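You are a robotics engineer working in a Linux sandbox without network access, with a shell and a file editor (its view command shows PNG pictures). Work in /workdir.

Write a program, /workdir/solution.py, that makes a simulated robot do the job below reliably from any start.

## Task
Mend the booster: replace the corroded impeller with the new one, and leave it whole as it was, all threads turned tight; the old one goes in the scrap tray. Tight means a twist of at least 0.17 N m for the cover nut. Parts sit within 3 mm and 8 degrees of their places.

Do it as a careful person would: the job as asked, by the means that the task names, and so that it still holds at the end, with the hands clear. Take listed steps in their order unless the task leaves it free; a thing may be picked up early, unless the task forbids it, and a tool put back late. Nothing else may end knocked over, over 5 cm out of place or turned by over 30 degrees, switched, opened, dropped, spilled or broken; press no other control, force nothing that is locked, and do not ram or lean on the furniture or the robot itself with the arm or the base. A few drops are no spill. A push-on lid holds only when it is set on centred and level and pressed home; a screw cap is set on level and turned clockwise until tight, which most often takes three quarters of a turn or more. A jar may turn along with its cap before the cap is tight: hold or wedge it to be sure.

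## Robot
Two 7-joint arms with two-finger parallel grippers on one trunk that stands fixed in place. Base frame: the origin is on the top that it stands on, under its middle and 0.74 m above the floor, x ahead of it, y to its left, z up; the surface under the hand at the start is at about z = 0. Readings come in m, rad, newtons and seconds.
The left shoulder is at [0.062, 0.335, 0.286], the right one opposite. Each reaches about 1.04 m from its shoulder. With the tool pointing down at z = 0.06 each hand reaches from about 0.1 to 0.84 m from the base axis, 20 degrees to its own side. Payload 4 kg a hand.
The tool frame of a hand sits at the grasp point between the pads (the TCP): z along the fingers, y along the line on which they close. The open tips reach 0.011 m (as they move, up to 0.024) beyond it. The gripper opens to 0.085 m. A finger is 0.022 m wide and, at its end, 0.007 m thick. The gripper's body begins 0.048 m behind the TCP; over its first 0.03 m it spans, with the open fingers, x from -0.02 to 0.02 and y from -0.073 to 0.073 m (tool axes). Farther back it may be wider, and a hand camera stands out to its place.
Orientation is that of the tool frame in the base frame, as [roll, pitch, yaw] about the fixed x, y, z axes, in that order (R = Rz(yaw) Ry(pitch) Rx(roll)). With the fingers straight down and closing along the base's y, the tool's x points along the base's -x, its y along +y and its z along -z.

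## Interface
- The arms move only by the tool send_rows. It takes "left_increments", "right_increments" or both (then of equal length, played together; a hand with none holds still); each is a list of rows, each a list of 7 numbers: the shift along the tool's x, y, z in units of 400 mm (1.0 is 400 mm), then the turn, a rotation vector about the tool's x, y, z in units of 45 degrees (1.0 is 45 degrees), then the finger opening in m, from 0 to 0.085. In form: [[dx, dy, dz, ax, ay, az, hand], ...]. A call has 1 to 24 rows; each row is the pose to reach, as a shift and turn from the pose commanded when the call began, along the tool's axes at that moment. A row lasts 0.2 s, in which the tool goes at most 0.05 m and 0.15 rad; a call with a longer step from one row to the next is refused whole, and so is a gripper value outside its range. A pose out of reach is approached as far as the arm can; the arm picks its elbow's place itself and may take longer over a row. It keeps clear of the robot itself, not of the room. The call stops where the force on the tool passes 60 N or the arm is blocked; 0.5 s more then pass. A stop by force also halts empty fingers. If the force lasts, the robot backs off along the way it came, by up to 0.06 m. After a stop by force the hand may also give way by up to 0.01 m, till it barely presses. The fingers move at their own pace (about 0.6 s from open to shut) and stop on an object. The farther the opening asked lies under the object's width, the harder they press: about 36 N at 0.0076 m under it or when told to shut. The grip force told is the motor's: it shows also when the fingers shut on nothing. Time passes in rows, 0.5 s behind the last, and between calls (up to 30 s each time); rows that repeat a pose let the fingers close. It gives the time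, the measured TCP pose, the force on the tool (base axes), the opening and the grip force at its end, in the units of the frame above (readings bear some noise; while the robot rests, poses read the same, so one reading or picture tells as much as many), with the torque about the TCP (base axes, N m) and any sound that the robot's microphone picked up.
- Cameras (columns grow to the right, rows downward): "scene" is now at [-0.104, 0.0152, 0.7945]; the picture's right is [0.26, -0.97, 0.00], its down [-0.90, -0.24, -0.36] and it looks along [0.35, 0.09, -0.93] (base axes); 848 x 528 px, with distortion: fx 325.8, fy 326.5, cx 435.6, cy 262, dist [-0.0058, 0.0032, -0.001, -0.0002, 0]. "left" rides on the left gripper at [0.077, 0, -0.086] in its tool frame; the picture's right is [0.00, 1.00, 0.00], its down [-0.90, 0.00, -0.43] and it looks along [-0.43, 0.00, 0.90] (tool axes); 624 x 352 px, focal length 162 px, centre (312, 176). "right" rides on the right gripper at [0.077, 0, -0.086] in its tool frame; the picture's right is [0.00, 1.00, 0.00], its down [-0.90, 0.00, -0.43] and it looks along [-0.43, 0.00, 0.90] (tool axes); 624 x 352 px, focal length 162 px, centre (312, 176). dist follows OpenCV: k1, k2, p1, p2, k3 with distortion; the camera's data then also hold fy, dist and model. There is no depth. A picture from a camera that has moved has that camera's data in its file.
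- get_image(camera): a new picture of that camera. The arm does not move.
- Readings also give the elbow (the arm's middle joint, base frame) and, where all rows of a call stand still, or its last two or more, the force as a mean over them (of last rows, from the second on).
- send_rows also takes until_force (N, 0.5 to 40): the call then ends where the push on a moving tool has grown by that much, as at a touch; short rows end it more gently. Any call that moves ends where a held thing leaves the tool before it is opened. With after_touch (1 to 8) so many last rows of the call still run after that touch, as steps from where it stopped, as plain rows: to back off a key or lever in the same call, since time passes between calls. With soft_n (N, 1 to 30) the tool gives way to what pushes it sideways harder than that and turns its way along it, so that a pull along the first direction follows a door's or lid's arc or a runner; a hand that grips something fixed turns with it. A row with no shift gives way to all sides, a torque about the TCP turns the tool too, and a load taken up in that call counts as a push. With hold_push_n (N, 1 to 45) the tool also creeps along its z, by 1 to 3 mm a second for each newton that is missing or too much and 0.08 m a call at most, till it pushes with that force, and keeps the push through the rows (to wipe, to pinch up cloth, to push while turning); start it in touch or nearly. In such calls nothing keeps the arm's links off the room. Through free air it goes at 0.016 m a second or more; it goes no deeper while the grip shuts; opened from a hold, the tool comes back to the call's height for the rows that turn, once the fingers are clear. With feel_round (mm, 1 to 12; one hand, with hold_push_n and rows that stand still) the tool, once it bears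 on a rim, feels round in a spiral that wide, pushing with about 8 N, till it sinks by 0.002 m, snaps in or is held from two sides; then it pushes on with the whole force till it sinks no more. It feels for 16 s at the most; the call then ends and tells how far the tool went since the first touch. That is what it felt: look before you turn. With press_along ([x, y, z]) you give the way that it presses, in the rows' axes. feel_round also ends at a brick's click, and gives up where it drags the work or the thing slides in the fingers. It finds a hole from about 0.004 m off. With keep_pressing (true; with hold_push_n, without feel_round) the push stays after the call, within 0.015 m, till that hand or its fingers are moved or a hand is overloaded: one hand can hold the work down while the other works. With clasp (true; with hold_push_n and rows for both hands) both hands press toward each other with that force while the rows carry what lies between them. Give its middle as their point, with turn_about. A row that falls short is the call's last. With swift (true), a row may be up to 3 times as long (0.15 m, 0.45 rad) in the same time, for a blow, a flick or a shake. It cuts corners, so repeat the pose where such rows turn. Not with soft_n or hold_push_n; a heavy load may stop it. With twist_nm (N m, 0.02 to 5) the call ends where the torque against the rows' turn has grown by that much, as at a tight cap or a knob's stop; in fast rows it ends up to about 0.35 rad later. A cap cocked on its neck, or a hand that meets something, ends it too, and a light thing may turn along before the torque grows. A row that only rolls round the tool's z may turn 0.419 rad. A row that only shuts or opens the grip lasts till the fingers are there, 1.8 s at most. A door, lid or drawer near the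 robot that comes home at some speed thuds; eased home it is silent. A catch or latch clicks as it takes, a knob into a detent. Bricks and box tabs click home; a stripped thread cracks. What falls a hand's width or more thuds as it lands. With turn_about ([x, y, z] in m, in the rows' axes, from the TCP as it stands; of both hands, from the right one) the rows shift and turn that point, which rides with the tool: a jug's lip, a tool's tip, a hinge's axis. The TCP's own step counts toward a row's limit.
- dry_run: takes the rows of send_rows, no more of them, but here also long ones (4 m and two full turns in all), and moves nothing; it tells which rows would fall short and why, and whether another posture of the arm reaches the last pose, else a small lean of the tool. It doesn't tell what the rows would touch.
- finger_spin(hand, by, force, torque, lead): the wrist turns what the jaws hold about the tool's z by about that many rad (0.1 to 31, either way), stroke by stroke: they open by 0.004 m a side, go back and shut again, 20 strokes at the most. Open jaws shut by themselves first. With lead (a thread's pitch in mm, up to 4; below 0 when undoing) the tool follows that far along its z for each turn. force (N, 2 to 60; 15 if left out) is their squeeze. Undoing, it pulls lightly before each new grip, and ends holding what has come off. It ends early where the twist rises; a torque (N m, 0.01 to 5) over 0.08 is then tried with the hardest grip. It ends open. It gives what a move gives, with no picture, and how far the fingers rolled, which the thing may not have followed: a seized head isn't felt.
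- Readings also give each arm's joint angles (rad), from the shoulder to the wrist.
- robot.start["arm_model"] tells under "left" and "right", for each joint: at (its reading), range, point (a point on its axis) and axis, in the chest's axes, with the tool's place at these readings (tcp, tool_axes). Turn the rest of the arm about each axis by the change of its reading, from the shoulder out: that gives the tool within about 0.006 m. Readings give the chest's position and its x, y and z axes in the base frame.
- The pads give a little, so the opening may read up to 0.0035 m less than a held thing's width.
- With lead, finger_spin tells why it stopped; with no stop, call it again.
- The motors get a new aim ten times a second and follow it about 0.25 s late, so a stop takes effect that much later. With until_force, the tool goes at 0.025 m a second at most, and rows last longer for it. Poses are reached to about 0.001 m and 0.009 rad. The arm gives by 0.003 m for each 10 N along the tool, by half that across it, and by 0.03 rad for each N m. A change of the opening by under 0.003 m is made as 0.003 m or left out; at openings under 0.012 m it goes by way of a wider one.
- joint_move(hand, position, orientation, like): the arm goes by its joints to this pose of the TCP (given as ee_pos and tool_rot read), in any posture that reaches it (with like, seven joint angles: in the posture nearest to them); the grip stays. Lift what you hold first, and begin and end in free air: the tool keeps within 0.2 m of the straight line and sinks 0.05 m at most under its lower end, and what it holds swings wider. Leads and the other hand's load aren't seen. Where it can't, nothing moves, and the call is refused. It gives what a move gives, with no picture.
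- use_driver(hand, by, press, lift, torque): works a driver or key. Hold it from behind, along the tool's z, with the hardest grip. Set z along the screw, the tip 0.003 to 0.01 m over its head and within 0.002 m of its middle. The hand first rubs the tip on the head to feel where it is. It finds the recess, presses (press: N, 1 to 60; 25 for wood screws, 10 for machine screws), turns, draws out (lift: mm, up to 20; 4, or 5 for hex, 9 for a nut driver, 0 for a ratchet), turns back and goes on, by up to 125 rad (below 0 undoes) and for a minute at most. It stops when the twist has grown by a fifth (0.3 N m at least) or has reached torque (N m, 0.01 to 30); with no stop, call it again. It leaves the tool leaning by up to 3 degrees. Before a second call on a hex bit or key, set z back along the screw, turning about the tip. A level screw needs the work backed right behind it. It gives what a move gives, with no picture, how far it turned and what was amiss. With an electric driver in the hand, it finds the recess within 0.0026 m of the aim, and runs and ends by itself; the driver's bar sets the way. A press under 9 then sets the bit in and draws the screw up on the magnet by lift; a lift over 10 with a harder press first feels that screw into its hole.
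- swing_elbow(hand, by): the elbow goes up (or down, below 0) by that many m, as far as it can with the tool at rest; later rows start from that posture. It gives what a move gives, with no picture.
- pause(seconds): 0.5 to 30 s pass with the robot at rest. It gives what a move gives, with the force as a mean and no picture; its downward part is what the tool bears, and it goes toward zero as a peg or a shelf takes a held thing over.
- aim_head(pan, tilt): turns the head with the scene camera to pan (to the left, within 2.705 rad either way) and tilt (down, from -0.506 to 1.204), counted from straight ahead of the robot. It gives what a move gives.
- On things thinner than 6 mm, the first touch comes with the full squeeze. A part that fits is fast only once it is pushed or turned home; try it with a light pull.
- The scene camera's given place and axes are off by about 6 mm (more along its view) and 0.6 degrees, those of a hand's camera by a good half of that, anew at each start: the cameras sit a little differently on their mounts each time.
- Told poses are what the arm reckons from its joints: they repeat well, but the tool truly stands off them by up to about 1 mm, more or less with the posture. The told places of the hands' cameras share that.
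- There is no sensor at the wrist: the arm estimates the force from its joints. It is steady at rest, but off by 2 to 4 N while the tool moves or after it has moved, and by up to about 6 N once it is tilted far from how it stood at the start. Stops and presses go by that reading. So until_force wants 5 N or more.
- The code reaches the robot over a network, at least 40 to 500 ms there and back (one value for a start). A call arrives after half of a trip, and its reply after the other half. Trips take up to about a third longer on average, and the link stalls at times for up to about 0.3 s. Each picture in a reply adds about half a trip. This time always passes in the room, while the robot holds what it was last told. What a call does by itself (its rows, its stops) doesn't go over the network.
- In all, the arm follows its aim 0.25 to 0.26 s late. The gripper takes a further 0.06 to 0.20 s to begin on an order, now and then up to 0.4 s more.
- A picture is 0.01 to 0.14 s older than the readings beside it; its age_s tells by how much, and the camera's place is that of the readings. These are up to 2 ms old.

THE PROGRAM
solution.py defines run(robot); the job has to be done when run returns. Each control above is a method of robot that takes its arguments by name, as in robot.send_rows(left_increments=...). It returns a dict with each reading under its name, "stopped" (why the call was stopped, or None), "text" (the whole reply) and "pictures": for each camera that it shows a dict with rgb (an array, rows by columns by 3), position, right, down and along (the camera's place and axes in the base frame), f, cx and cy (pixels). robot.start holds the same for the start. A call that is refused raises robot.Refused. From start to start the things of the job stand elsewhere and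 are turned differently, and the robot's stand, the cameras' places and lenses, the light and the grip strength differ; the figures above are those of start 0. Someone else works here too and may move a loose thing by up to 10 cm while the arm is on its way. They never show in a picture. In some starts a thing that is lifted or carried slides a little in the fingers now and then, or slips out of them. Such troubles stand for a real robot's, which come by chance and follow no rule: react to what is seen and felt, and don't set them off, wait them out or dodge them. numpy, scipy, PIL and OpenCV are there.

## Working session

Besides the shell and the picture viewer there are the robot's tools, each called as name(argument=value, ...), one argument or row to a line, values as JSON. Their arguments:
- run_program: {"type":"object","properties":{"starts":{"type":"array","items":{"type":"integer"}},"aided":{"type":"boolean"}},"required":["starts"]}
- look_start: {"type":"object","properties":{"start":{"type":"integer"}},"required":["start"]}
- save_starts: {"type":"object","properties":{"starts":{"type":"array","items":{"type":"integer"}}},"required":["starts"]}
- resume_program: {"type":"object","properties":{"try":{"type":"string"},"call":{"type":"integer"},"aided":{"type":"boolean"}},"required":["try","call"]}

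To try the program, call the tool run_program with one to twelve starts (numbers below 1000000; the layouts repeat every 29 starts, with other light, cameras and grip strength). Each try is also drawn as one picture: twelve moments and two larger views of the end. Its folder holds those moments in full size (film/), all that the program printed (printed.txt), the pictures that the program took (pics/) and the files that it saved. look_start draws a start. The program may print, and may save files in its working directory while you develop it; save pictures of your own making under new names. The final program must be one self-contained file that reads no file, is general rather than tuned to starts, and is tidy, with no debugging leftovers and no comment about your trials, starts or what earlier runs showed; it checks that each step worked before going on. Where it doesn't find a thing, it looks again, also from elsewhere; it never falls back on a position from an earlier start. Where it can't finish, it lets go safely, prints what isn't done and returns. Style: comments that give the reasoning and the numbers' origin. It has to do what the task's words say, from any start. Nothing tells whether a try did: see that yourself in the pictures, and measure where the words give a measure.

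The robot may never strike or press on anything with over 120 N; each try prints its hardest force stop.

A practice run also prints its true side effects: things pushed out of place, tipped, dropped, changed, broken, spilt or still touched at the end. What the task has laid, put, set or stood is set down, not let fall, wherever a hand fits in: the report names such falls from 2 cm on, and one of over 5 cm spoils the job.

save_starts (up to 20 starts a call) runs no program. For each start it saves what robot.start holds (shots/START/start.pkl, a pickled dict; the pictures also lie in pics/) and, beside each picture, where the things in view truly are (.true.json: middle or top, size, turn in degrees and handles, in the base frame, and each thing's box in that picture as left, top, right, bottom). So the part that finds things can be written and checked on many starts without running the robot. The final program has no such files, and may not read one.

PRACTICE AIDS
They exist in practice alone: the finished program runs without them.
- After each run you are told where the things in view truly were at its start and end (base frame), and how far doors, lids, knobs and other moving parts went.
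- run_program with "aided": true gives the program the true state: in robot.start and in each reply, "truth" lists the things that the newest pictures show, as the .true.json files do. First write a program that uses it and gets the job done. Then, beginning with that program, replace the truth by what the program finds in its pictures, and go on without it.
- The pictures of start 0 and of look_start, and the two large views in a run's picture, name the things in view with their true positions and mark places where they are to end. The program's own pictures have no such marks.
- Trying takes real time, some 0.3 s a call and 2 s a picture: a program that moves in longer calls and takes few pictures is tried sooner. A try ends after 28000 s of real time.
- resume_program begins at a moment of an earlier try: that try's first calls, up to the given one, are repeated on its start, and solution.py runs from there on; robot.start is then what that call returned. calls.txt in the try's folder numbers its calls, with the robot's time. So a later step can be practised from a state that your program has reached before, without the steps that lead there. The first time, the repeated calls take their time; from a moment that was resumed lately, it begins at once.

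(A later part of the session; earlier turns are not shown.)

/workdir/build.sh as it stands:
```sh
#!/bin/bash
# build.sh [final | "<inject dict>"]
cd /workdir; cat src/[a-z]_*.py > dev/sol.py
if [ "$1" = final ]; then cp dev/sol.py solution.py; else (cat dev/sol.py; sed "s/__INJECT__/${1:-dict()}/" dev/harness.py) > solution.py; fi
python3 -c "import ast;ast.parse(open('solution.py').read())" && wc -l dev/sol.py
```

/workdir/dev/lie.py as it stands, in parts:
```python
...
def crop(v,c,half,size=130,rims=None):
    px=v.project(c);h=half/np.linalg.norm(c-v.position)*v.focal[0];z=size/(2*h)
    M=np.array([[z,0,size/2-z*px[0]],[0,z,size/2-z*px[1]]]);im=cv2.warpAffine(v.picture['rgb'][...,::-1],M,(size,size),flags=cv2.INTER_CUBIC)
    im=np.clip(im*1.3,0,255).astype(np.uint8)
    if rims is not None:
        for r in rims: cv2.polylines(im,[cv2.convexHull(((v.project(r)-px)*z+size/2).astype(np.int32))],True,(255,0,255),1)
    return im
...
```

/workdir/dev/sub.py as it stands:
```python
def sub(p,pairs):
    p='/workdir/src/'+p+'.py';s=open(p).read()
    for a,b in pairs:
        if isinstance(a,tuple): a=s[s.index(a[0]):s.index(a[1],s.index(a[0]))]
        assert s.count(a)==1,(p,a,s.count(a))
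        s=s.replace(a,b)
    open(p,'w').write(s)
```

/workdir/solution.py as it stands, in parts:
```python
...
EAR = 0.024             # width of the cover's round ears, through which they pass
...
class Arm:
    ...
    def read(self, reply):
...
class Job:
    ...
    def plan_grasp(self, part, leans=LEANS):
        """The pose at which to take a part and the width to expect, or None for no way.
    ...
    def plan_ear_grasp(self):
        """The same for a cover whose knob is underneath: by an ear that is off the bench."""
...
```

View /workdir/v/a.png

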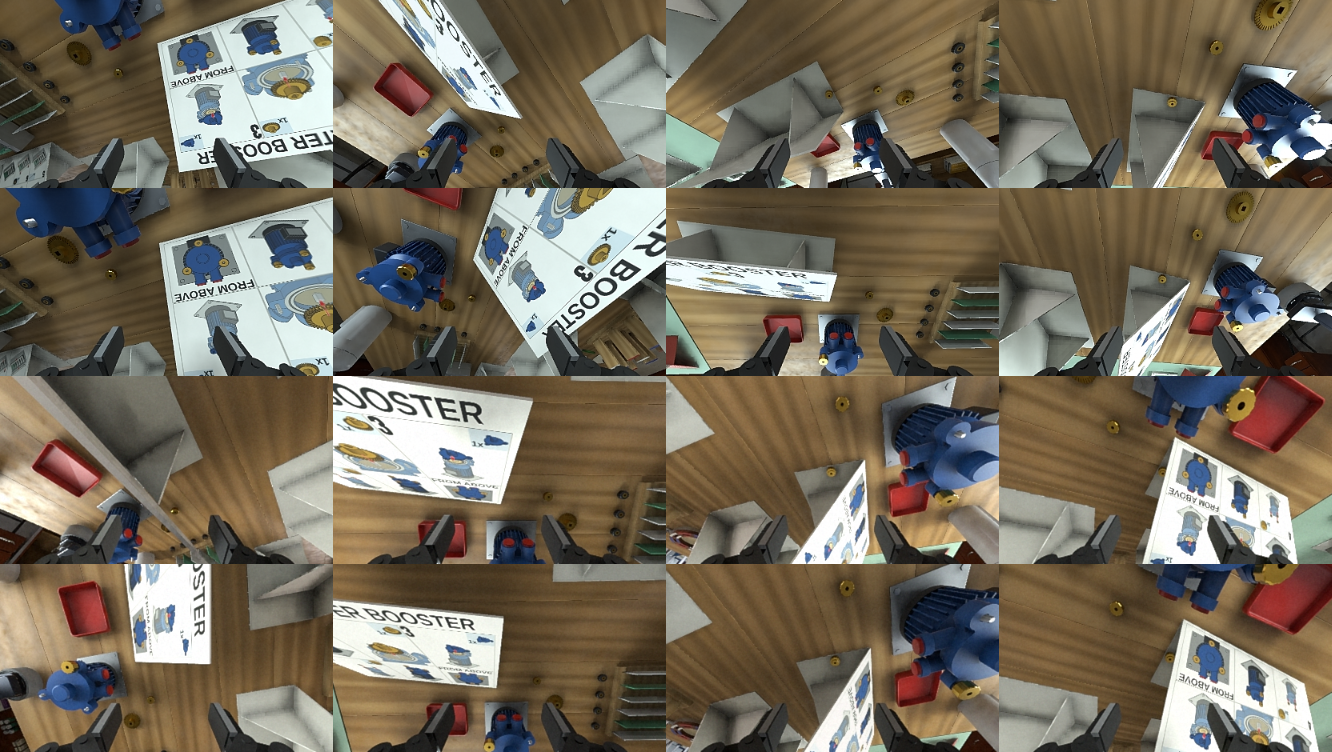

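```bash
cd /workdir && ./build.sh final && python3 dev/lint.py; diff dev/final_038.py solution.py | grep '^[<>]' | cut -c1-120 | head -150
```

```text
1642 dev/sol.py
unused side in square
unused yaw in square
unused edge in square
unused near in bare_bench
unused hidden in fit_lie
unused score in fit_lie
unused yaws in fit_lie
unused effort in fit_lie
unused rims in score
unused cover in spot_pump
unused nuts in spot_pump
unused reach in calibrate
unused points in misfits
unused pitch in roll
unused but in known
unused bearing in blue_toward
unused part in search_cells
attrs not defined: ['Refused', 'T', 'add', 'aim_head', 'any', 'append', 'apply', 'as_euler', 'as_matrix', 'as_rotvec', 'astype', 'clear', 'dry_run', 'fun', 'get', 'get_image', 'interp1d', 'join', 'joint_move', 'max', 'mean', 'min', 'pause', 'ravel', 'remove', 'reshape', 'send_rows', 'shape', 'sort', 'start', 'sum', 'tolist', 'values', 'x']
> EAR = 0.024             # width of the cover's round ears, through which they pass
<             solids += [(ear + circle(0.012), 0, step) for ear in circle(STUD_CIRCLE, 3, self.yaw)]
>             solids += [(ear + circle(EAR / 2), 0, step) for ear in circle(STUD_CIRCLE, 3, self.yaw)]
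< @dataclass(frozen=True)
> @dataclass(frozen=True, eq=False)
<     def moved(self, shift, turn=0.0):
<         return Pose(self.point + shift, self.heading + turn, self.lean)
>     @property
>     def up(self):
>         """Up, and back if the hand leans, but more steeply: the space over its body is free."""
>         return UP - 0.7 * np.sin(self.lean) * toward(self.heading)
> 
>     def moved(self, shift):
>         return replace(self, point=self.point + shift)
> 
>     def lifted(self, rise):
>         return self.moved(self.up * rise)
<         return Pose(at_height(self.point, z), self.heading, self.lean)
>         return self.lifted(z - self.point[2])
>     dangles: bool = False   # whether it may swing round the pads, up to 0.06 m aside
<         self.bad_grasps = []
>         self.bad_grasps = set()     # those tried since the last one that worked
<         return [turn, self.raised(replace(pose, lean=0.0), z)]
>         return [turn, self.raised(replace(turn, lean=0.0), z)]
<         """Go straight up or down from the pose last commanded, which holds in contact too."""
>         """Go up or down from the pose last commanded, which holds in contact too."""
<         shifts = np.linspace(0, rise, count + 1)[1:]
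<         return self.send([self.row(self.axes[2] * shift) for shift in shifts], **stops)
>         shifts = np.linspace(0, rise * self.pose.up @ self.axes, count + 1)[1:]
>         return self.send([self.row(shift) for shift in shifts], **stops)
<             balls = np.vstack([balls, np.column_stack([load, np.zeros(len(load))])])
>             balls = np.vstack([balls, np.insert(load, 3, 0.06 * hold.dangles, axis=1)])
>         # The robot keeps the TCP 0.07 m off the axes of its arms' feet; a dry run lets it nearer.
<                   if abs(arm.winding(pose)) <= TWIST and arm.reaches(pose)]
>                   if abs(arm.winding(pose)) <= TWIST and arm.reaches(pose)
>                   and all(apart(pose.point, each.shoulder) > 0.07 for each in self.arms)]
<             above = poses[k].moved(UP * HOVER)
>             above = poses[k].lifted(HOVER)
<             cost = 0.002 * abs(arm.winding(pose)) + 0.01 * (not arm.reaches(pose, 0.012))
<             cost += 0.012 * (lean > 0) + 0.025 * (lean ** 2 + left ** 2 * (part is not self.old))
>             cost = 0.012 * (lean > 0) + 0.025 * (lean ** 2 + left ** 2 * (part is not self.old))
<             cost += 0.05 * sum(np.linalg.norm(bad.point - pose.point) < 0.02
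<                                and abs(bad.axes[:, 1] @ pose.axes[:, 1]) > 0.9
<                                for bad in arm.bad_grasps)
>         return self.best_grasp(part, poses, costs, width)
> 
>     def plan_ear_grasp(self):
>         """The same for a cover whose knob is underneath: by an ear that is off the bench."""
>         cover, poses, costs = self.cover, [], []
>         for ear in (cover.mouths(True) + cover.mouths(False)) / 2:
>             inward = (cover.on_axis(COVER.ledge / 2) - ear) / STUD_CIRCLE
>             across = np.cross(cover.axis, inward)
>             for lean, sign, side in product(LEANS, (1, -1), (1, -1)):
>                 heading = np.arctan2(across[1], across[0]) + side * TURN / 4
>                 pose = Pose(ear, self.arm.unwound(heading, ear), sign * lean)
>                 # The fingers keep off the plate if they point toward it rather than away.
>                 along = inward @ pose.axes[:, 2]
>                 if along > -0.1 and abs(across[2]) < 0.5 and ear[2] > cover.base + 0.015:
>                     poses.append(pose.moved(-(PAD_SPOT + 0.001) * pose.axes[:, 2]))
>                     costs.append(0.1 * abs(across[2]) - 0.03 * min(along, 0.5))
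>         return self.best_grasp(cover, poses, costs, EAR)
> 
>     def best_grasp(self, part, poses, costs, width):
>         """Choose with regard to the arm's comfort, and shun grasps that have just failed."""
>         arm = self.arm
>         for k, pose in enumerate(poses):
>             costs[k] += 0.002 * abs(arm.winding(pose)) + 0.01 * (not arm.reaches(pose, 0.012))
>             costs[k] += 0.05 * sum(np.linalg.norm(bad.point - pose.point) < 0.02
>                                    and abs(bad.axes[:, 1] @ pose.axes[:, 1]) > 0.9
>                                    for bad in arm.bad_grasps)
<             self.travel(grasp.moved(UP * HOVER), width + PLAY + 0.01)
>             self.travel(grasp.lifted(HOVER), width + PLAY + 0.01)
<                 plan = found and self.plan_grasp(part)
>                 plan = found and (self.plan_grasp(part)
>                                   or part is self.cover and self.plan_ear_grasp())
<             self.travel(grasp.moved(UP * HOVER), width + PLAY + 0.006)
>             arm.bad_grasps.add(grasp)
>             self.travel(grasp.lifted(HOVER), width + PLAY + 0.006)
>             if width == EAR:
>                 self.let_dangle(part)
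>     def let_dangle(self, cover):
>         """Reckon with the cover as hanging in line with the fingers.
> 
>         It droops till the pads' friction holds it, some 0.75 rad off plumb. Leaning the hand
>         to set it down then swings it past plumb, so that it lies down with the knob on top.
>         """
>         arm = self.arm
>         inward = cover.centre - arm.pose.point - PAD_SPOT * arm.axes[:, 2]
>         side = np.sign(np.cross(inward, cover.axis) @ arm.axes[:, 1])
>         arm.hold = Hold(cover, UP * (PAD_SPOT + STUD_CIRCLE), (1 + side) * TURN / 4,
>                         side * TURN / 4, EAR, dangles=True)
> 
<         arm.bad_grasps.append(grasp)
>         arm.bad_grasps.add(grasp)
<         if not part.kind.width - 0.007 < arm.width < width + 0.007:
>         if not min(width, part.kind.width) - 0.007 < arm.width < width + 0.007:
<         slack = 0.012 if abs(arm.width - hold.width) < 0.007 else 0.06
<         self.travel(pose.moved(UP * (slack + 0.028)))
>         slack = 0.06 if hold.dangles or abs(arm.width - hold.width) > 0.007 else 0.012
>         self.travel(pose.lifted(slack + 0.028))
<         if touched and arm.pose.point[2] < pose.point[2] + slack:
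>         # One that dangles gives way too softly to be felt, and rests on its rim by now.
>         if (touched or hold.dangles) and arm.pose.point[2] < pose.point[2] + slack:
<         self.travel(grasp.moved(UP * 0.035), NUT.width + PLAY)
<         arm.settle(grasp.moved(UP * 0.02))
>         self.travel(grasp.lifted(0.035), NUT.width + PLAY)
>         arm.settle(grasp.lifted(0.02))
<             arm.settle(pose.moved(UP * 0.008))
>             arm.settle(pose.lifted(0.008))
<             self.travel(grasp_pose(seat, last).moved(UP * 0.035), NUT.width + PLAY)
>             self.travel(grasp_pose(seat, last).lifted(0.035), NUT.width + PLAY)
<         arm.settle(grasp_pose(seat, last).moved(UP * max(THREAD_TURNS - turns, 0) * PITCH))
>         arm.settle(grasp_pose(seat, last).lifted(max(THREAD_TURNS - turns, 0) * PITCH))
<         self.travel(grasp_pose(seat, heading).moved(UP * 0.035), part.kind.width + PLAY)
>         self.travel(grasp_pose(seat, heading).lifted(0.035), part.kind.width + PLAY)
<             arm.settle(pose.moved(UP * 0.021))
>             arm.settle(pose.lifted(0.021))
```

```bash
cd /workdir && cat > dev/e5.py <<'E'
import sys,re;sys.path.insert(0,'/workdir/dev')
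from sub import sub
sub('a_head',[("# width of the cover's round ears, through which they pass","# width of the cover's three round ears, which go over the studs")])
sub('d_job',[
("""                plan = found and (self.plan_grasp(part)
                                  or part is self.cover and self.plan_ear_grasp())
""","""                plan = found and self.plan_grasp(part)
                by_ear = found and not plan and part is self.cover
                if by_ear:
                    plan = self.plan_ear_grasp()
"""),
("            if width == EAR:\n","            if by_ear:\n"),
('''        """The same for a cover whose knob is underneath: by an ear that is off the bench."""
''','''        """The same for a cover whose knob is underneath, which is taken by an ear's sides.

        The ear has to be off the bench by the 15 mm that leaning fingertips overhang, and
        within 0.5 rad of level across. The fingers miss the plate unless they point outward.
        """
'''),
("""                # The fingers keep off the plate if they point toward it rather than away.
""",""),
])
E
python3 dev/e5.py; ./build.sh final; awk 'length>100' solution.py; python3 -c "import solution"; grep -n -i "trial\|start [0-9]\|debug\|inject\|earlier run" solution.py
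```

```text
1647 dev/sol.py
```

run_program(
  starts=[212,213,214,215,216,217,218,219,220,221,222,223],
)

```text
start 212: the program ran to its end; ended at 1349 s after 574 calls; force stops 0; side effects: none; picture: runs/051_start212/film.png
truly, at the start (base frame, m): new impeller middle [0.472, -0.195, 0.012], turned -130.0 degrees; pump cover middle [0.239, -0.13, 0.166], turned -90.0 degrees; cover nut middle [0.277, -0.177, 0.167], turned -90.0 degrees; cover nut middle [0.277, -0.083, 0.167], turned -90.0 degrees; cover nut middle [0.196, -0.13, 0.167], turned -90.0 degrees; booster scrap top [0.26, 0.07, 0.004], turned -90.0 degrees; leaflet middle [0.493, 0.124, 0.133], turned -89.0 degrees; thumb nut middle [0.339, -0.442, 0.008], turned -90.0 degrees; thumb nut middle [0.396, -0.442, 0.008], turned -90.0 degrees; thumb nut middle [0.282, -0.442, 0.008], turned -90.0 degrees; thumb nut middle [0.225, -0.442, 0.008], turned -90.0 degrees; scrap tray middle [0.26, 0.07, 0.014], turned -90.0 degrees
truly, at the end (base frame, m): new impeller middle [0.25, -0.13, 0.153], turned -93.0 degrees; pump cover middle [0.239, -0.13, 0.166], turned -90.0 degrees; cover nut middle [0.277, -0.177, 0.167], turned 129.0 degrees; cover nut middle [0.277, -0.083, 0.167], turned 132.0 degrees; cover nut middle [0.196, -0.13, 0.167], turned 120.0 degrees; corroded impeller middle [0.261, 0.069, 0.016], turned -117.0 degrees; booster scrap top [0.26, 0.07, 0.004], turned -90.0 degrees; thumb nut middle [0.396, -0.442, 0.008], turned -90.0 degrees; thumb nut middle [0.339, -0.442, 0.008], turned -90.0 degrees; white slat middle [0.415, -0.585, 0.033], turned -90.0 degrees; green slat middle [0.373, -0.585, 0.033], turned -90.0 degrees; white slat middle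 [0.331, -0.585, 0.033], turned -90.0 degrees; thumb nut middle [0.282, -0.442, 0.008], turned -90.0 degrees; white slat middle [0.289, -0.585, 0.033], turned -90.0 degrees; green slat middle [0.247, -0.585, 0.033], turned -90.0 degrees
The booster is mended.

start 213: the program ran to its end; ended at 1043 s after 453 calls; force stops 0; side effects: none; picture: runs/051_start213/film.png
truly, at the start (base frame, m): new impeller middle [0.432, -0.153, 0.012], turned 108.0 degrees; pump cover middle [0.239, -0.03, 0.166], turned -90.0 degrees; cover nut middle [0.277, -0.077, 0.167], turned -90.0 degrees; cover nut middle [0.277, 0.017, 0.167], turned -90.0 degrees; cover nut middle [0.196, -0.03, 0.167], turned -90.0 degrees; booster scrap top [0.26, 0.17, 0.004], turned -90.0 degrees; leaflet middle [0.464, 0.202, 0.133], turned -100.0 degrees; scrap tray middle [0.26, 0.17, 0.014], turned -90.0 degrees
truly, at the end (base frame, m): new impeller middle [0.25, -0.03, 0.153], turned -180.0 degrees; pump cover middle [0.239, -0.029, 0.166], turned -90.0 degrees; cover nut middle [0.277, -0.077, 0.167], turned 116.0 degrees; cover nut middle [0.277, 0.017, 0.167], turned -59.0 degrees; cover nut middle [0.196, -0.03, 0.167], turned 70.0 degrees; corroded impeller middle [0.262, 0.171, 0.016], turned -112.0 degrees; booster scrap top [0.26, 0.17, 0.004], turned -90.0 degrees; green slat middle [0.373, -0.485, 0.033], turned -90.0 degrees; white slat middle [0.415, -0.485, 0.033], turned -90.0 degrees; white slat middle [0.331, -0.485, 0.033], turned -90.0 degrees; white slat middle [0.289, -0.485, 0.033], turned -90.0 degrees; leaflet middle [0.464, 0.202, 0.133], turned -100.0 degrees; green slat middle [0.247, -0.485, 0.033], turned -90.0 degrees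; thumb nut middle [0.396, -0.342, 0.008], turned -90.0 degrees; slat board middle [0.31, -0.485, 0.009], turned -90.0 degrees; thumb nut middle [0.339, -0.342, 0.008], turned -90.0 degrees
The booster is mended.

start 214: the program ran to its end; ended at 916 s after 421 calls; force stops 0; side effects: none; picture: runs/051_start214/film.png
truly, at the start (base frame, m): new impeller middle [0.391, -0.173, 0.012], turned -16.0 degrees; pump cover middle [0.239, -0.03, 0.166], turned -90.0 degrees; cover nut middle [0.277, -0.077, 0.167], turned -90.0 degrees; cover nut middle [0.277, 0.017, 0.167], turned -90.0 degrees; cover nut middle [0.196, -0.03, 0.167], turned -90.0 degrees; booster scrap top [0.26, 0.17, 0.004], turned -90.0 degrees; leaflet middle [0.442, 0.221, 0.133], turned -88.0 degrees; scrap tray middle [0.26, 0.17, 0.014], turned -90.0 degrees; thumb nut middle [0.339, -0.342, 0.008], turned -90.0 degrees; thumb nut middle [0.282, -0.342, 0.008], turned -90.0 degrees; thumb nut middle [0.396, -0.342, 0.008], turned -90.0 degrees
truly, at the end (base frame, m): new impeller middle [0.25, -0.03, 0.153], turned 0.0 degrees; pump cover middle [0.24, -0.03, 0.166], turned -90.0 degrees; cover nut middle [0.277, -0.077, 0.167], turned 128.0 degrees; cover nut middle [0.277, 0.017, 0.167], turned 138.0 degrees; cover nut middle [0.196, -0.03, 0.167], turned 111.0 degrees; corroded impeller middle [0.261, 0.169, 0.016], turned -71.0 degrees; booster scrap top [0.26, 0.17, 0.004], turned -90.0 degrees; green slat middle [0.373, -0.485, 0.033], turned -90.0 degrees; white slat middle [0.415, -0.485, 0.033], turned -90.0 degrees; white slat middle [0.331, -0.485, 0.033], turned -90.0 degrees; leaflet middle [0.442, 0.221, 0.133], turned -88.0 degrees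; white slat middle [0.289, -0.485, 0.033], turned -90.0 degrees; green slat middle [0.247, -0.485, 0.033], turned -90.0 degrees; thumb nut middle [0.396, -0.342, 0.008], turned -90.0 degrees; slat board middle [0.31, -0.485, 0.009], turned -90.0 degrees; thumb nut middle [0.339, -0.342, 0.008], turned -90.0 degrees
The booster is mended.

start 215: the program ran to its end; ended at 1932 s after 911 calls; force stops 0; side effects: none; picture: runs/051_start215/film.png
truly, at the start (base frame, m): new impeller middle [0.122, -0.147, 0.012], turned 91.0 degrees; pump cover middle [0.239, -0.03, 0.166], turned -90.0 degrees; cover nut middle [0.277, -0.077, 0.167], turned -90.0 degrees; cover nut middle [0.277, 0.017, 0.167], turned -90.0 degrees; cover nut middle [0.196, -0.03, 0.167], turned -90.0 degrees; booster scrap top [0.26, 0.17, 0.004], turned -90.0 degrees; leaflet middle [0.522, 0.24, 0.133], turned -104.0 degrees
truly, at the end (base frame, m): new impeller middle [0.25, -0.03, 0.153], turned 91.0 degrees; pump cover middle [0.24, -0.029, 0.166], turned -90.0 degrees; cover nut middle [0.277, -0.077, 0.167], turned 77.0 degrees; cover nut middle [0.277, 0.017, 0.167], turned 122.0 degrees; cover nut middle [0.196, -0.03, 0.167], turned -5.0 degrees; corroded impeller middle [0.261, 0.17, 0.016], turned -112.0 degrees; booster scrap top [0.26, 0.17, 0.004], turned -90.0 degrees; white slat middle [0.415, -0.485, 0.033], turned -90.0 degrees; green slat middle [0.373, -0.485, 0.033], turned -90.0 degrees; white slat middle [0.331, -0.485, 0.033], turned -90.0 degrees; white slat middle [0.289, -0.485, 0.033], turned -90.0 degrees; leaflet middle [0.522, 0.24, 0.133], turned -104.0 degrees; green slat middle [0.247, -0.485, 0.033], turned -90.0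 degrees; thumb nut middle [0.396, -0.342, 0.008], turned -90.0 degrees; slat board middle [0.31, -0.485, 0.009], turned -90.0 degrees; thumb nut middle [0.339, -0.342, 0.008], turned -90.0 degrees
The booster is mended.

start 216: the program ran to its end; ended at 1291 s after 650 calls; force stops 0; side effects: none; picture: runs/051_start216/film.png
truly, at the start (base frame, m): new impeller middle [0.23, -0.215, 0.012], turned -46.0 degrees; pump cover middle [0.189, -0.08, 0.166], turned -90.0 degrees; cover nut middle [0.227, -0.127, 0.167], turned -90.0 degrees; cover nut middle [0.227, -0.033, 0.167], turned -90.0 degrees; cover nut middle [0.146, -0.08, 0.167], turned -90.0 degrees; booster scrap top [0.21, 0.12, 0.004], turned -90.0 degrees; leaflet middle [0.488, 0.171, 0.133], turned -92.0 degrees; thumb nut middle [0.346, -0.392, 0.008], turned -90.0 degrees; thumb nut middle [0.289, -0.392, 0.008], turned -90.0 degrees; thumb nut middle [0.232, -0.392, 0.008], turned -90.0 degrees; scrap tray middle [0.21, 0.12, 0.014], turned -90.0 degrees; green slat middle [0.323, -0.535, 0.033], turned -90.0 degrees; thumb nut middle [0.175, -0.392, 0.008], turned -90.0 degrees; white slat middle [0.281, -0.535, 0.033], turned -90.0 degrees; white slat middle [0.365, -0.535, 0.033], turned -90.0 degrees; white slat middle [0.239, -0.535, 0.033], turned -90.0 degrees
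truly, at the end (base frame, m): new impeller middle [0.2, -0.08, 0.153], turned 0.0 degrees; pump cover middle [0.19, -0.079, 0.166], turned -90.0 degrees; cover nut middle [0.227, -0.127, 0.167], turned -170.0 degrees; cover nut middle [0.227, -0.033, 0.167], turned 143.0 degrees; cover nut middle [0.146, -0.08, 0.167], turned 175.0 degrees; corroded impeller middle [0.21, 0.123, 0.016], turned -108.0 degrees; booster scrap top [0.21, 0.12, 0.004], turned -90.0 degrees; white slat middle [0.365, -0.535, 0.033], turned -90.0 degrees; green slat middle [0.323, -0.535, 0.033], turned -90.0 degrees; thumb nut middle [0.346, -0.392, 0.008], turned -90.0 degrees; white slat middle [0.281, -0.535, 0.033], turned -90.0 degrees; thumb nut middle [0.289, -0.392, 0.008], turned -90.0 degrees; white slat middle [0.239, -0.535, 0.033], turned -90.0 degrees; leaflet middle [0.488, 0.171, 0.133], turned -92.0 degrees; thumb nut middle [0.232, -0.392, 0.008], turned -90.0 degrees
The booster is mended.

start 217: the program ran to its end; ended at 1127 s after 509 calls; force stops 0; side effects: none; picture: runs/051_start217/film.png
truly, at the start (base frame, m): new impeller middle [0.144, -0.218, 0.012], turned 107.0 degrees; pump cover middle [0.189, -0.08, 0.166], turned -90.0 degrees; cover nut middle [0.227, -0.127, 0.167], turned -90.0 degrees; cover nut middle [0.227, -0.033, 0.167], turned -90.0 degrees; cover nut middle [0.146, -0.08, 0.167], turned -90.0 degrees; booster scrap top [0.21, 0.12, 0.004], turned -90.0 degrees; white slat middle [0.365, -0.535, 0.033], turned -90.0 degrees; green slat middle [0.323, -0.535, 0.033], turned -90.0 degrees; thumb nut middle [0.346, -0.392, 0.008], turned -90.0 degrees; white slat middle [0.281, -0.535, 0.033], turned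 -90.0 degrees; thumb nut middle [0.289, -0.392, 0.008], turned -90.0 degrees; white slat middle [0.239, -0.535, 0.033], turned -90.0 degrees; thumb nut middle [0.232, -0.392, 0.008], turned -90.0 degrees; slat board middle [0.26, -0.535, 0.009], turned -90.0 degrees; leaflet middle [0.483, 0.171, 0.133], turned -75.0 degrees; green slat middle [0.197, -0.535, 0.033], turned -90.0 degrees
truly, at the end (base frame, m): new impeller middle [0.2, -0.08, 0.153], turned -179.0 degrees; pump cover middle [0.19, -0.08, 0.166], turned -90.0 degrees; cover nut middle [0.227, -0.127, 0.167], turned 145.0 degrees; cover nut middle [0.227, -0.033, 0.167], turned 91.0 degrees; cover nut middle [0.146, -0.08, 0.167], turned 58.0 degrees; corroded impeller middle [0.211, 0.12, 0.016], turned -109.0 degrees; booster scrap top [0.21, 0.12, 0.004], turned -90.0 degrees; white slat middle [0.365, -0.535, 0.033], turned -90.0 degrees; green slat middle [0.323, -0.535, 0.033], turned -90.0 degrees; white slat middle [0.281, -0.535, 0.033], turned -90.0 degrees; thumb nut middle [0.346, -0.392, 0.008], turned -90.0 degrees; thumb nut middle [0.289, -0.392, 0.008], turned -90.0 degrees; white slat middle [0.239, -0.535, 0.033], turned -90.0 degrees; leaflet middle [0.483, 0.171, 0.133], turned -75.0 degrees; thumb nut middle [0.232, -0.392, 0.008], turned -90.0 degrees; slat board middle [0.26, -0.535, 0.009], turned -90.0 degrees
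The booster is mended.

start 218: the program ran to its end; ended at 906 s after 390 calls; force stops 0; side effects: none; picture: runs/051_start218/film.png
truly, at the start (base frame, m): new impeller middle [0.039, -0.104, 0.012], turned 117.0 degrees; pump cover middle [0.189, -0.08, 0.166], turned -90.0 degrees; cover nut middle [0.227, -0.127, 0.167], turned -90.0 degrees; cover nut middle [0.227, -0.033, 0.167], turned -90.0 degrees; cover nut middle [0.146, -0.08, 0.167], turned -90.0 degrees; booster scrap top [0.21, 0.12, 0.004], turned -90.0 degrees; leaflet middle [0.559, 0.065, 0.133], turned -89.0 degrees; thumb nut middle [0.346, -0.392, 0.008], turned -90.0 degrees; thumb nut middle [0.289, -0.392, 0.008], turned -90.0 degrees; thumb nut middle [0.232, -0.392, 0.008], turned -90.0 degrees; white slat middle [0.365, -0.535, 0.033], turned -90.0 degrees; thumb nut middle [0.175, -0.392, 0.008], turned -90.0 degrees; green slat middle [0.323, -0.535, 0.033], turned -90.0 degrees; white slat middle [0.281, -0.535, 0.033], turned -90.0 degrees; white slat middle [0.239, -0.535, 0.033], turned -90.0 degrees
truly, at the end (base frame, m): pump cover middle [0.189, -0.079, 0.166], turned -90.0 degrees; cover nut middle [0.227, -0.127, 0.167], turned 70.0 degrees; cover nut middle [0.227, -0.033, 0.167], turned 76.0 degrees; cover nut middle [0.146, -0.08, 0.167], turned 42.0 degrees; corroded impeller middle [0.21, 0.12, 0.016], turned -108.0 degrees; booster scrap top [0.21, 0.12, 0.004], turned -90.0 degrees; white slat middle [0.365, -0.535, 0.033], turned -90.0 degrees; green slat middle [0.323, -0.535, 0.033], turned -90.0 degrees; thumb nut middle [0.346, -0.392, 0.008], turned -90.0 degrees; white slat middle [0.281, -0.535, 0.033], turned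 -90.0 degrees; thumb nut middle [0.289, -0.392, 0.008], turned -90.0 degrees; white slat middle [0.239, -0.535, 0.033], turned -90.0 degrees; thumb nut middle [0.232, -0.392, 0.008], turned -90.0 degrees
The booster is mended.

start 219: the program ran to its end; ended at 1075 s after 503 calls; force stops 0; side effects: none; picture: runs/051_start219/film.png
truly, at the start (base frame, m): new impeller middle [0.136, -0.012, 0.012], turned 132.0 degrees; pump cover middle [0.239, -0.08, 0.166], turned -90.0 degrees; cover nut middle [0.277, -0.127, 0.167], turned -90.0 degrees; cover nut middle [0.277, -0.033, 0.167], turned -90.0 degrees; cover nut middle [0.196, -0.08, 0.167], turned -90.0 degrees; booster scrap top [0.26, 0.12, 0.004], turned -90.0 degrees; leaflet middle [0.453, 0.098, 0.133], turned -88.0 degrees; scrap tray middle [0.26, 0.12, 0.014], turned -90.0 degrees
truly, at the end (base frame, m): new impeller middle [0.25, -0.08, 0.153], turned 90.0 degrees; pump cover middle [0.24, -0.08, 0.166], turned -90.0 degrees; cover nut middle [0.277, -0.127, 0.167], turned 32.0 degrees; cover nut middle [0.277, -0.033, 0.167], turned 27.0 degrees; cover nut middle [0.196, -0.08, 0.167], turned 96.0 degrees; corroded impeller middle [0.261, 0.119, 0.016], turned -74.0 degrees; booster scrap top [0.26, 0.12, 0.004], turned -90.0 degrees; white slat middle [0.415, -0.535, 0.033], turned -90.0 degrees; green slat middle [0.373, -0.535, 0.033], turned -90.0 degrees; white slat middle [0.331, -0.535, 0.033], turned -90.0 degrees; thumb nut middle [0.396, -0.392, 0.008], turned -90.0 degrees; white slat middle [0.289, -0.535, 0.033], turned -90.0 degrees; thumb nut middle [0.339, -0.392, 0.008], turned -90.0 degrees; green slat middle [0.247, -0.535, 0.033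], turned -90.0 degrees; thumb nut middle [0.282, -0.392, 0.008], turned -90.0 degrees; slat board middle [0.31, -0.535, 0.009], turned -90.0 degrees
The booster is mended.

start 220: the program ran to its end; ended at 929 s after 396 calls; force stops 0; side effects: none; picture: runs/051_start220/film.png
truly, at the start (base frame, m): new impeller middle [0.09, -0.13, 0.012], turned -62.0 degrees; pump cover middle [0.239, -0.03, 0.166], turned -90.0 degrees; cover nut middle [0.277, -0.077, 0.167], turned -90.0 degrees; cover nut middle [0.277, 0.017, 0.167], turned -90.0 degrees; cover nut middle [0.196, -0.03, 0.167], turned -90.0 degrees; booster scrap top [0.26, 0.17, 0.004], turned -90.0 degrees; leaflet middle [0.51, 0.19, 0.133], turned -90.0 degrees; scrap tray middle [0.26, 0.17, 0.014], turned -90.0 degrees; thumb nut middle [0.339, -0.342, 0.008], turned -90.0 degrees; thumb nut middle [0.282, -0.342, 0.008], turned -90.0 degrees; thumb nut middle [0.396, -0.342, 0.008], turned -90.0 degrees
truly, at the end (base frame, m): new impeller middle [0.25, -0.03, 0.153], turned -89.0 degrees; pump cover middle [0.24, -0.03, 0.166], turned -89.0 degrees; cover nut middle [0.277, -0.077, 0.167], turned 77.0 degrees; cover nut middle [0.277, 0.017, 0.167], turned -133.0 degrees; cover nut middle [0.196, -0.03, 0.167], turned 96.0 degrees; corroded impeller middle [0.261, 0.172, 0.016], turned -111.0 degrees; booster scrap top [0.26, 0.17, 0.004], turned -90.0 degrees; white slat middle [0.415, -0.485, 0.033], turned -90.0 degrees; green slat middle [0.373, -0.485, 0.033], turned -90.0 degrees; white slat middle [0.331, -0.485, 0.033], turned -90.0 degrees; white slat middle [0.289, -0.485, 0.033], turned -90.0 degrees; green slat middle [0.247, -0.485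, 0.033], turned -90.0 degrees; thumb nut middle [0.396, -0.342, 0.008], turned -90.0 degrees; slat board middle [0.31, -0.485, 0.009], turned -90.0 degrees; thumb nut middle [0.339, -0.342, 0.008], turned -90.0 degrees; leaflet middle [0.51, 0.19, 0.133], turned -90.0 degrees
The booster is mended.

start 221: the program ran to its end; ended at 1070 s after 520 calls; force stops 0; side effects: none; picture: runs/051_start221/film.png
truly, at the start (base frame, m): new impeller middle [0.209, -0.158, 0.012], turned 76.0 degrees; pump cover middle [0.239, -0.03, 0.166], turned -90.0 degrees; cover nut middle [0.277, -0.077, 0.167], turned -90.0 degrees; cover nut middle [0.277, 0.017, 0.167], turned -90.0 degrees; cover nut middle [0.196, -0.03, 0.167], turned -90.0 degrees; booster scrap top [0.262, 0.105, 0.004], turned 180.0 degrees; leaflet middle [0.511, 0.19, 0.133], turned -87.0 degrees; thumb nut middle [0.396, -0.342, 0.008], turned -90.0 degrees; thumb nut middle [0.339, -0.342, 0.008], turned -90.0 degrees; thumb nut middle [0.282, -0.342, 0.008], turned -90.0 degrees; thumb nut middle [0.225, -0.342, 0.008], turned -90.0 degrees; scrap tray middle [0.262, 0.105, 0.014], turned 180.0 degrees; white slat middle [0.415, -0.485, 0.033], turned -90.0 degrees; green slat middle [0.373, -0.485, 0.033], turned -90.0 degrees
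truly, at the end (base frame, m): new impeller middle [0.25, -0.03, 0.153], turned -179.0 degrees; pump cover middle [0.24, -0.031, 0.166], turned -90.0 degrees; cover nut middle [0.277, -0.077, 0.167], turned 131.0 degrees; cover nut middle [0.277, 0.017, 0.167], turned -129.0 degrees; cover nut middle [0.196, -0.03, 0.167], turned 93.0 degrees; corroded impeller middle [0.264, 0.104, 0.016], turned -116.0 degrees; booster scrap top [0.262, 0.105, 0.004], turned 180.0 degrees; green slat middle [0.373, -0.485, 0.033], turned -90.0 degrees; white slat middle [0.415, -0.485, 0.033], turned -90.0 degrees; white slat middle [0.331, -0.485, 0.033], turned -90.0 degrees; white slat middle [0.289, -0.485, 0.033], turned -90.0 degrees; green slat middle [0.247, -0.485, 0.033], turned -90.0 degrees; thumb nut middle [0.396, -0.342, 0.008], turned -90.0 degrees; slat board middle [0.31, -0.485, 0.009], turned -90.0 degrees; thumb nut middle [0.339, -0.342, 0.008], turned -90.0 degrees; leaflet middle [0.511, 0.19, 0.133], turned -87.0 degrees
The booster is mended.

start 222: the program ran to its end; ended at 882 s after 376 calls; force stops 0; side effects: none; picture: runs/051_start222/film.png
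truly, at the start (base frame, m): new impeller middle [0.123, -0.068, 0.012], turned -81.0 degrees; pump cover middle [0.239, -0.08, 0.166], turned -90.0 degrees; cover nut middle [0.277, -0.127, 0.167], turned -90.0 degrees; cover nut middle [0.277, -0.033, 0.167], turned -90.0 degrees; cover nut middle [0.196, -0.08, 0.167], turned -90.0 degrees; booster scrap top [0.26, 0.12, 0.004], turned -90.0 degrees; leaflet middle [0.573, 0.046, 0.133], turned -88.0 degrees; thumb nut middle [0.396, -0.392, 0.008], turned -90.0 degrees; thumb nut middle [0.339, -0.392, 0.008], turned -90.0 degrees; scrap tray middle [0.26, 0.12, 0.014], turned -90.0 degrees; thumb nut middle [0.282, -0.392, 0.008], turned -90.0 degrees
truly, at the end (base frame, m): new impeller middle [0.25, -0.08, 0.153], turned -179.0 degrees; pump cover middle [0.24, -0.08, 0.166], turned -90.0 degrees; cover nut middle [0.277, -0.127, 0.167], turned 52.0 degrees; cover nut middle [0.277, -0.033, 0.167], turned 92.0 degrees; cover nut middle [0.196, -0.08, 0.167], turned 109.0 degrees; corroded impeller middle [0.26, 0.119, 0.016], turned -114.0 degrees; booster scrap top [0.26, 0.12, 0.004], turned -90.0 degrees; green slat middle [0.373, -0.535, 0.033], turned -90.0 degrees; white slat middle [0.415, -0.535, 0.033], turned -90.0 degrees; white slat middle [0.331, -0.535, 0.033], turned -90.0 degrees; white slat middle [0.289, -0.535, 0.033], turned -90.0 degrees; thumb nut middle [0.396, -0.392, 0.008], turned -90.0 degrees; thumb nut middle [0.339, -0.392, 0.008], turned -90.0 degrees; green slat middle [0.247, -0.535, 0.033], turned -90.0 degrees; thumb nut middle [0.282, -0.392, 0.008], turned -90.0 degrees; slat board middle [0.31, -0.535, 0.009], turned -90.0 degrees
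The booster is mended.

start 223: the program ran to its end; ended at 1798 s after 921 calls; force stops 0; side effects: none; picture: runs/051_start223/film.png
truly, at the start (base frame, m): new impeller middle [0.127, -0.006, 0.012], turned -10.0 degrees; pump cover middle [0.239, -0.03, 0.166], turned -90.0 degrees; cover nut middle [0.277, -0.077, 0.167], turned -90.0 degrees; cover nut middle [0.277, 0.017, 0.167], turned -90.0 degrees; cover nut middle [0.196, -0.03, 0.167], turned -90.0 degrees; booster scrap top [0.26, 0.17, 0.004], turned -90.0 degrees; leaflet middle [0.475, 0.177, 0.133], turned -97.0 degrees; thumb nut middle [0.396, -0.342, 0.008], turned -90.0 degrees; thumb nut middle [0.339, -0.342, 0.008], turned -90.0 degrees; scrap tray middle [0.26, 0.17, 0.014], turned -90.0 degrees; thumb nut middle [0.282, -0.342, 0.008], turned -90.0 degrees; thumb nut middle [0.225, -0.342, 0.008], turned -90.0 degrees
truly, at the end (base frame, m): new impeller middle [0.25, -0.03, 0.153], turned -91.0 degrees; pump cover middle [0.24, -0.03, 0.166], turned -90.0 degrees; cover nut middle [0.277, -0.077, 0.167], turned 87.0 degrees; cover nut middle [0.277, 0.017, 0.167], turned -39.0 degrees; cover nut middle [0.196, -0.03, 0.167], turned 121.0 degrees; corroded impeller middle [0.263, 0.176, 0.016], turned -112.0 degrees; booster scrap top [0.26, 0.17, 0.004], turned -90.0 degrees; green slat middle [0.373, -0.485, 0.033], turned -90.0 degrees; white slat middle [0.415, -0.485, 0.033], turned -90.0 degrees; white slat middle [0.331, -0.485, 0.033], turned -90.0 degrees; white slat middle [0.289, -0.485, 0.033], turned -90.0 degrees; green slat middle [0.247, -0.485, 0.033], turned -90.0 degrees; thumb nut middle [0.396, -0.342, 0.008], turned -90.0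 degrees; slat board middle [0.31, -0.485, 0.009], turned -90.0 degrees; thumb nut middle [0.339, -0.342, 0.008], turned -90.0 degrees; leaflet middle [0.475, 0.177, 0.133], turned -97.0 degrees
The booster is mended.
```

```bash
cd /workdir && cat > dev/mo2.py <<'E'
import sys,glob,os
from PIL import Image,ImageDraw
# all pictures after the survey but for the looks from high up, small
import json
rows=[]
for d in sys.argv[1:]:
    fs=sorted(glob.glob('runs/'+d+'/pics/*.png'),key=lambda f:int(os.path.basename(f).split('_')[0]))[12:]
    keep=[];prev=False
    for f in fs:
        j=json.load(open(f[:-3]+'json'));high=j['position'][2]>0.41 and abs(j['along'][2]+0.9)<0.02
        slant=abs(j['along'][2]+0.9)>0.05
        if not (prev and (high or slant)) : keep.append((f,high))
        prev=high or (prev and slant)
    print(d,len(fs),len(keep),'searches',sum(h for f,h in keep));rows+= [(d[-3:],f,h) for f,h in keep]
W,H,cols=150,110,10
im=Image.new('RGB',(W*cols,H*((len(rows)+cols-1)//cols)))
for k,(d,f,h) in enumerate(rows):
    i=Image.open(f).crop((162,50,462,270)).resize((W,H),Image.LANCZOS);ImageDraw.Draw(i).text((2,2),d+' '+os.path.basename(f)[:-4]+' S'*h,fill=(255,255,0));im.paste(i,(k%cols*W,k//cols*H))
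im.save('v/a.png')
E
python3 dev/mo2.py 051_start218 051_start215 051_start223
```

```text
051_start218 19 19 searches 0
051_start215 121 29 searches 3
051_start223 117 43 searches 6
```

View /workdir/v/a.png

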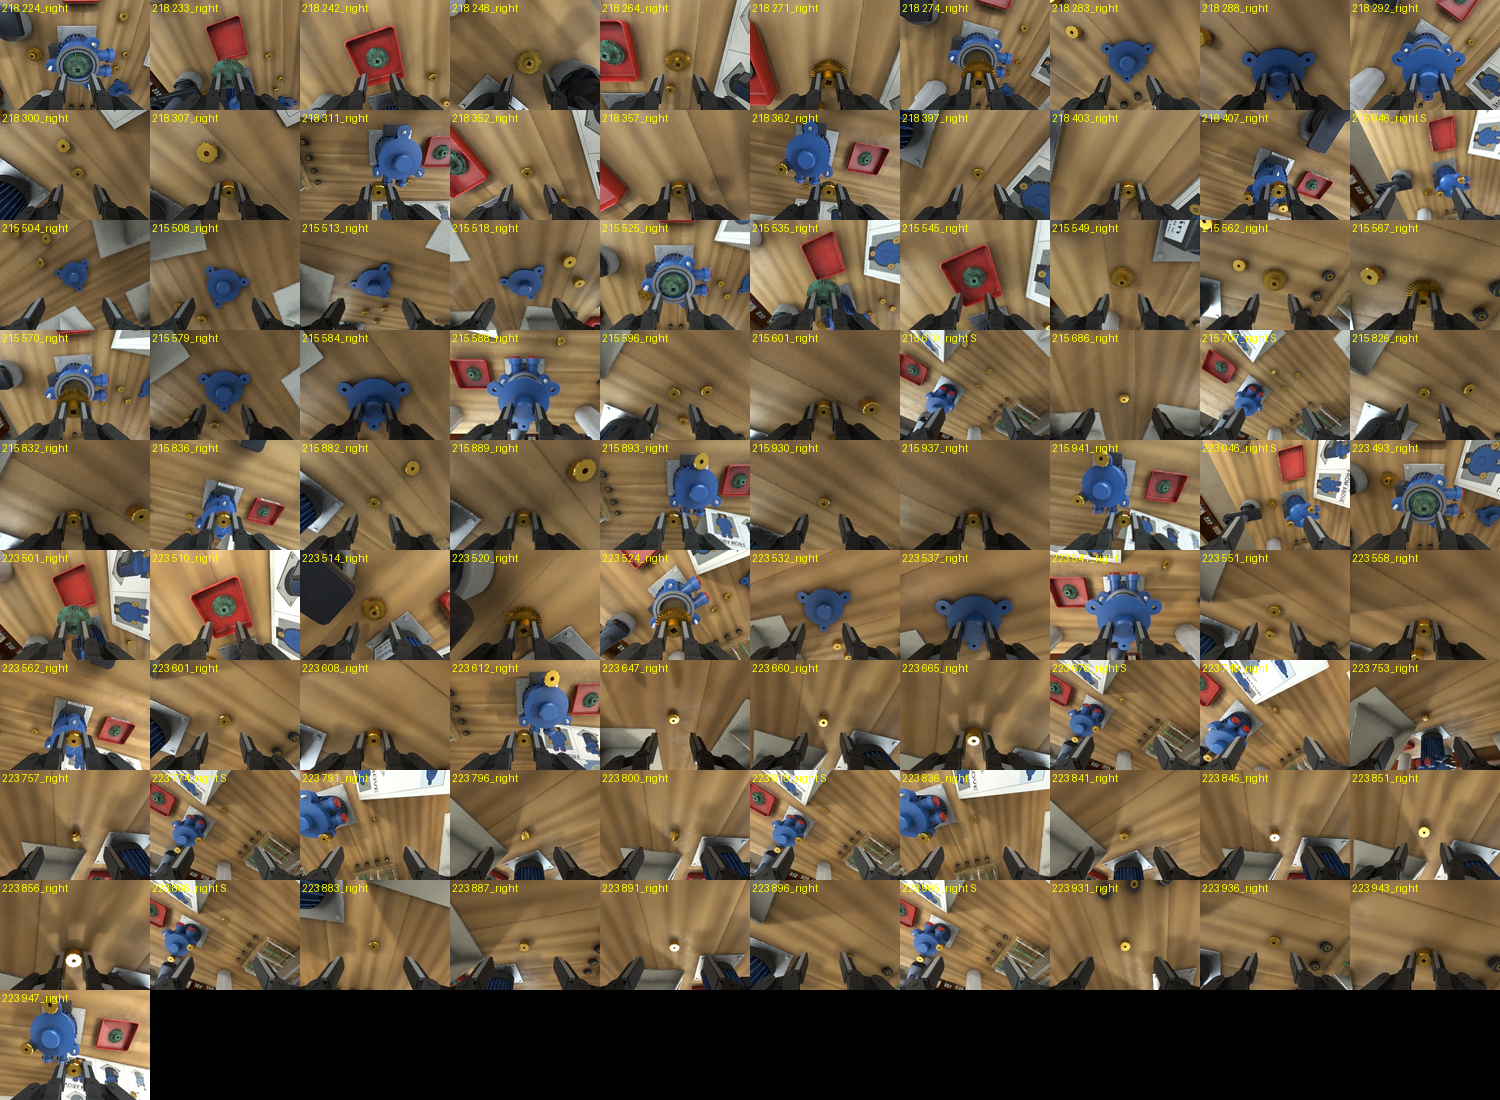

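```bash
cd /workdir && wc -l solution.py && md5sum solution.py && cp solution.py dev/final_051.py && python3 -c "import ast;ast.parse(open('solution.py').read());print('ok')" && grep -n -i -E "truth|inject|debug|imwrite|open\(|start [0-9]|trial" solution.py | head -20; ls; ls tries 2>/dev/null | tail -15
```

```text
1647 solution.py
fd0a00fd8e07c9752fbe186ce2c1a93b  solution.py
ok
build.sh
core1.py
dev
lib0.py
main.py
mont.py
pics
runs
shots
solution.py
src
src_016
start0
truth_tab.py
v
```

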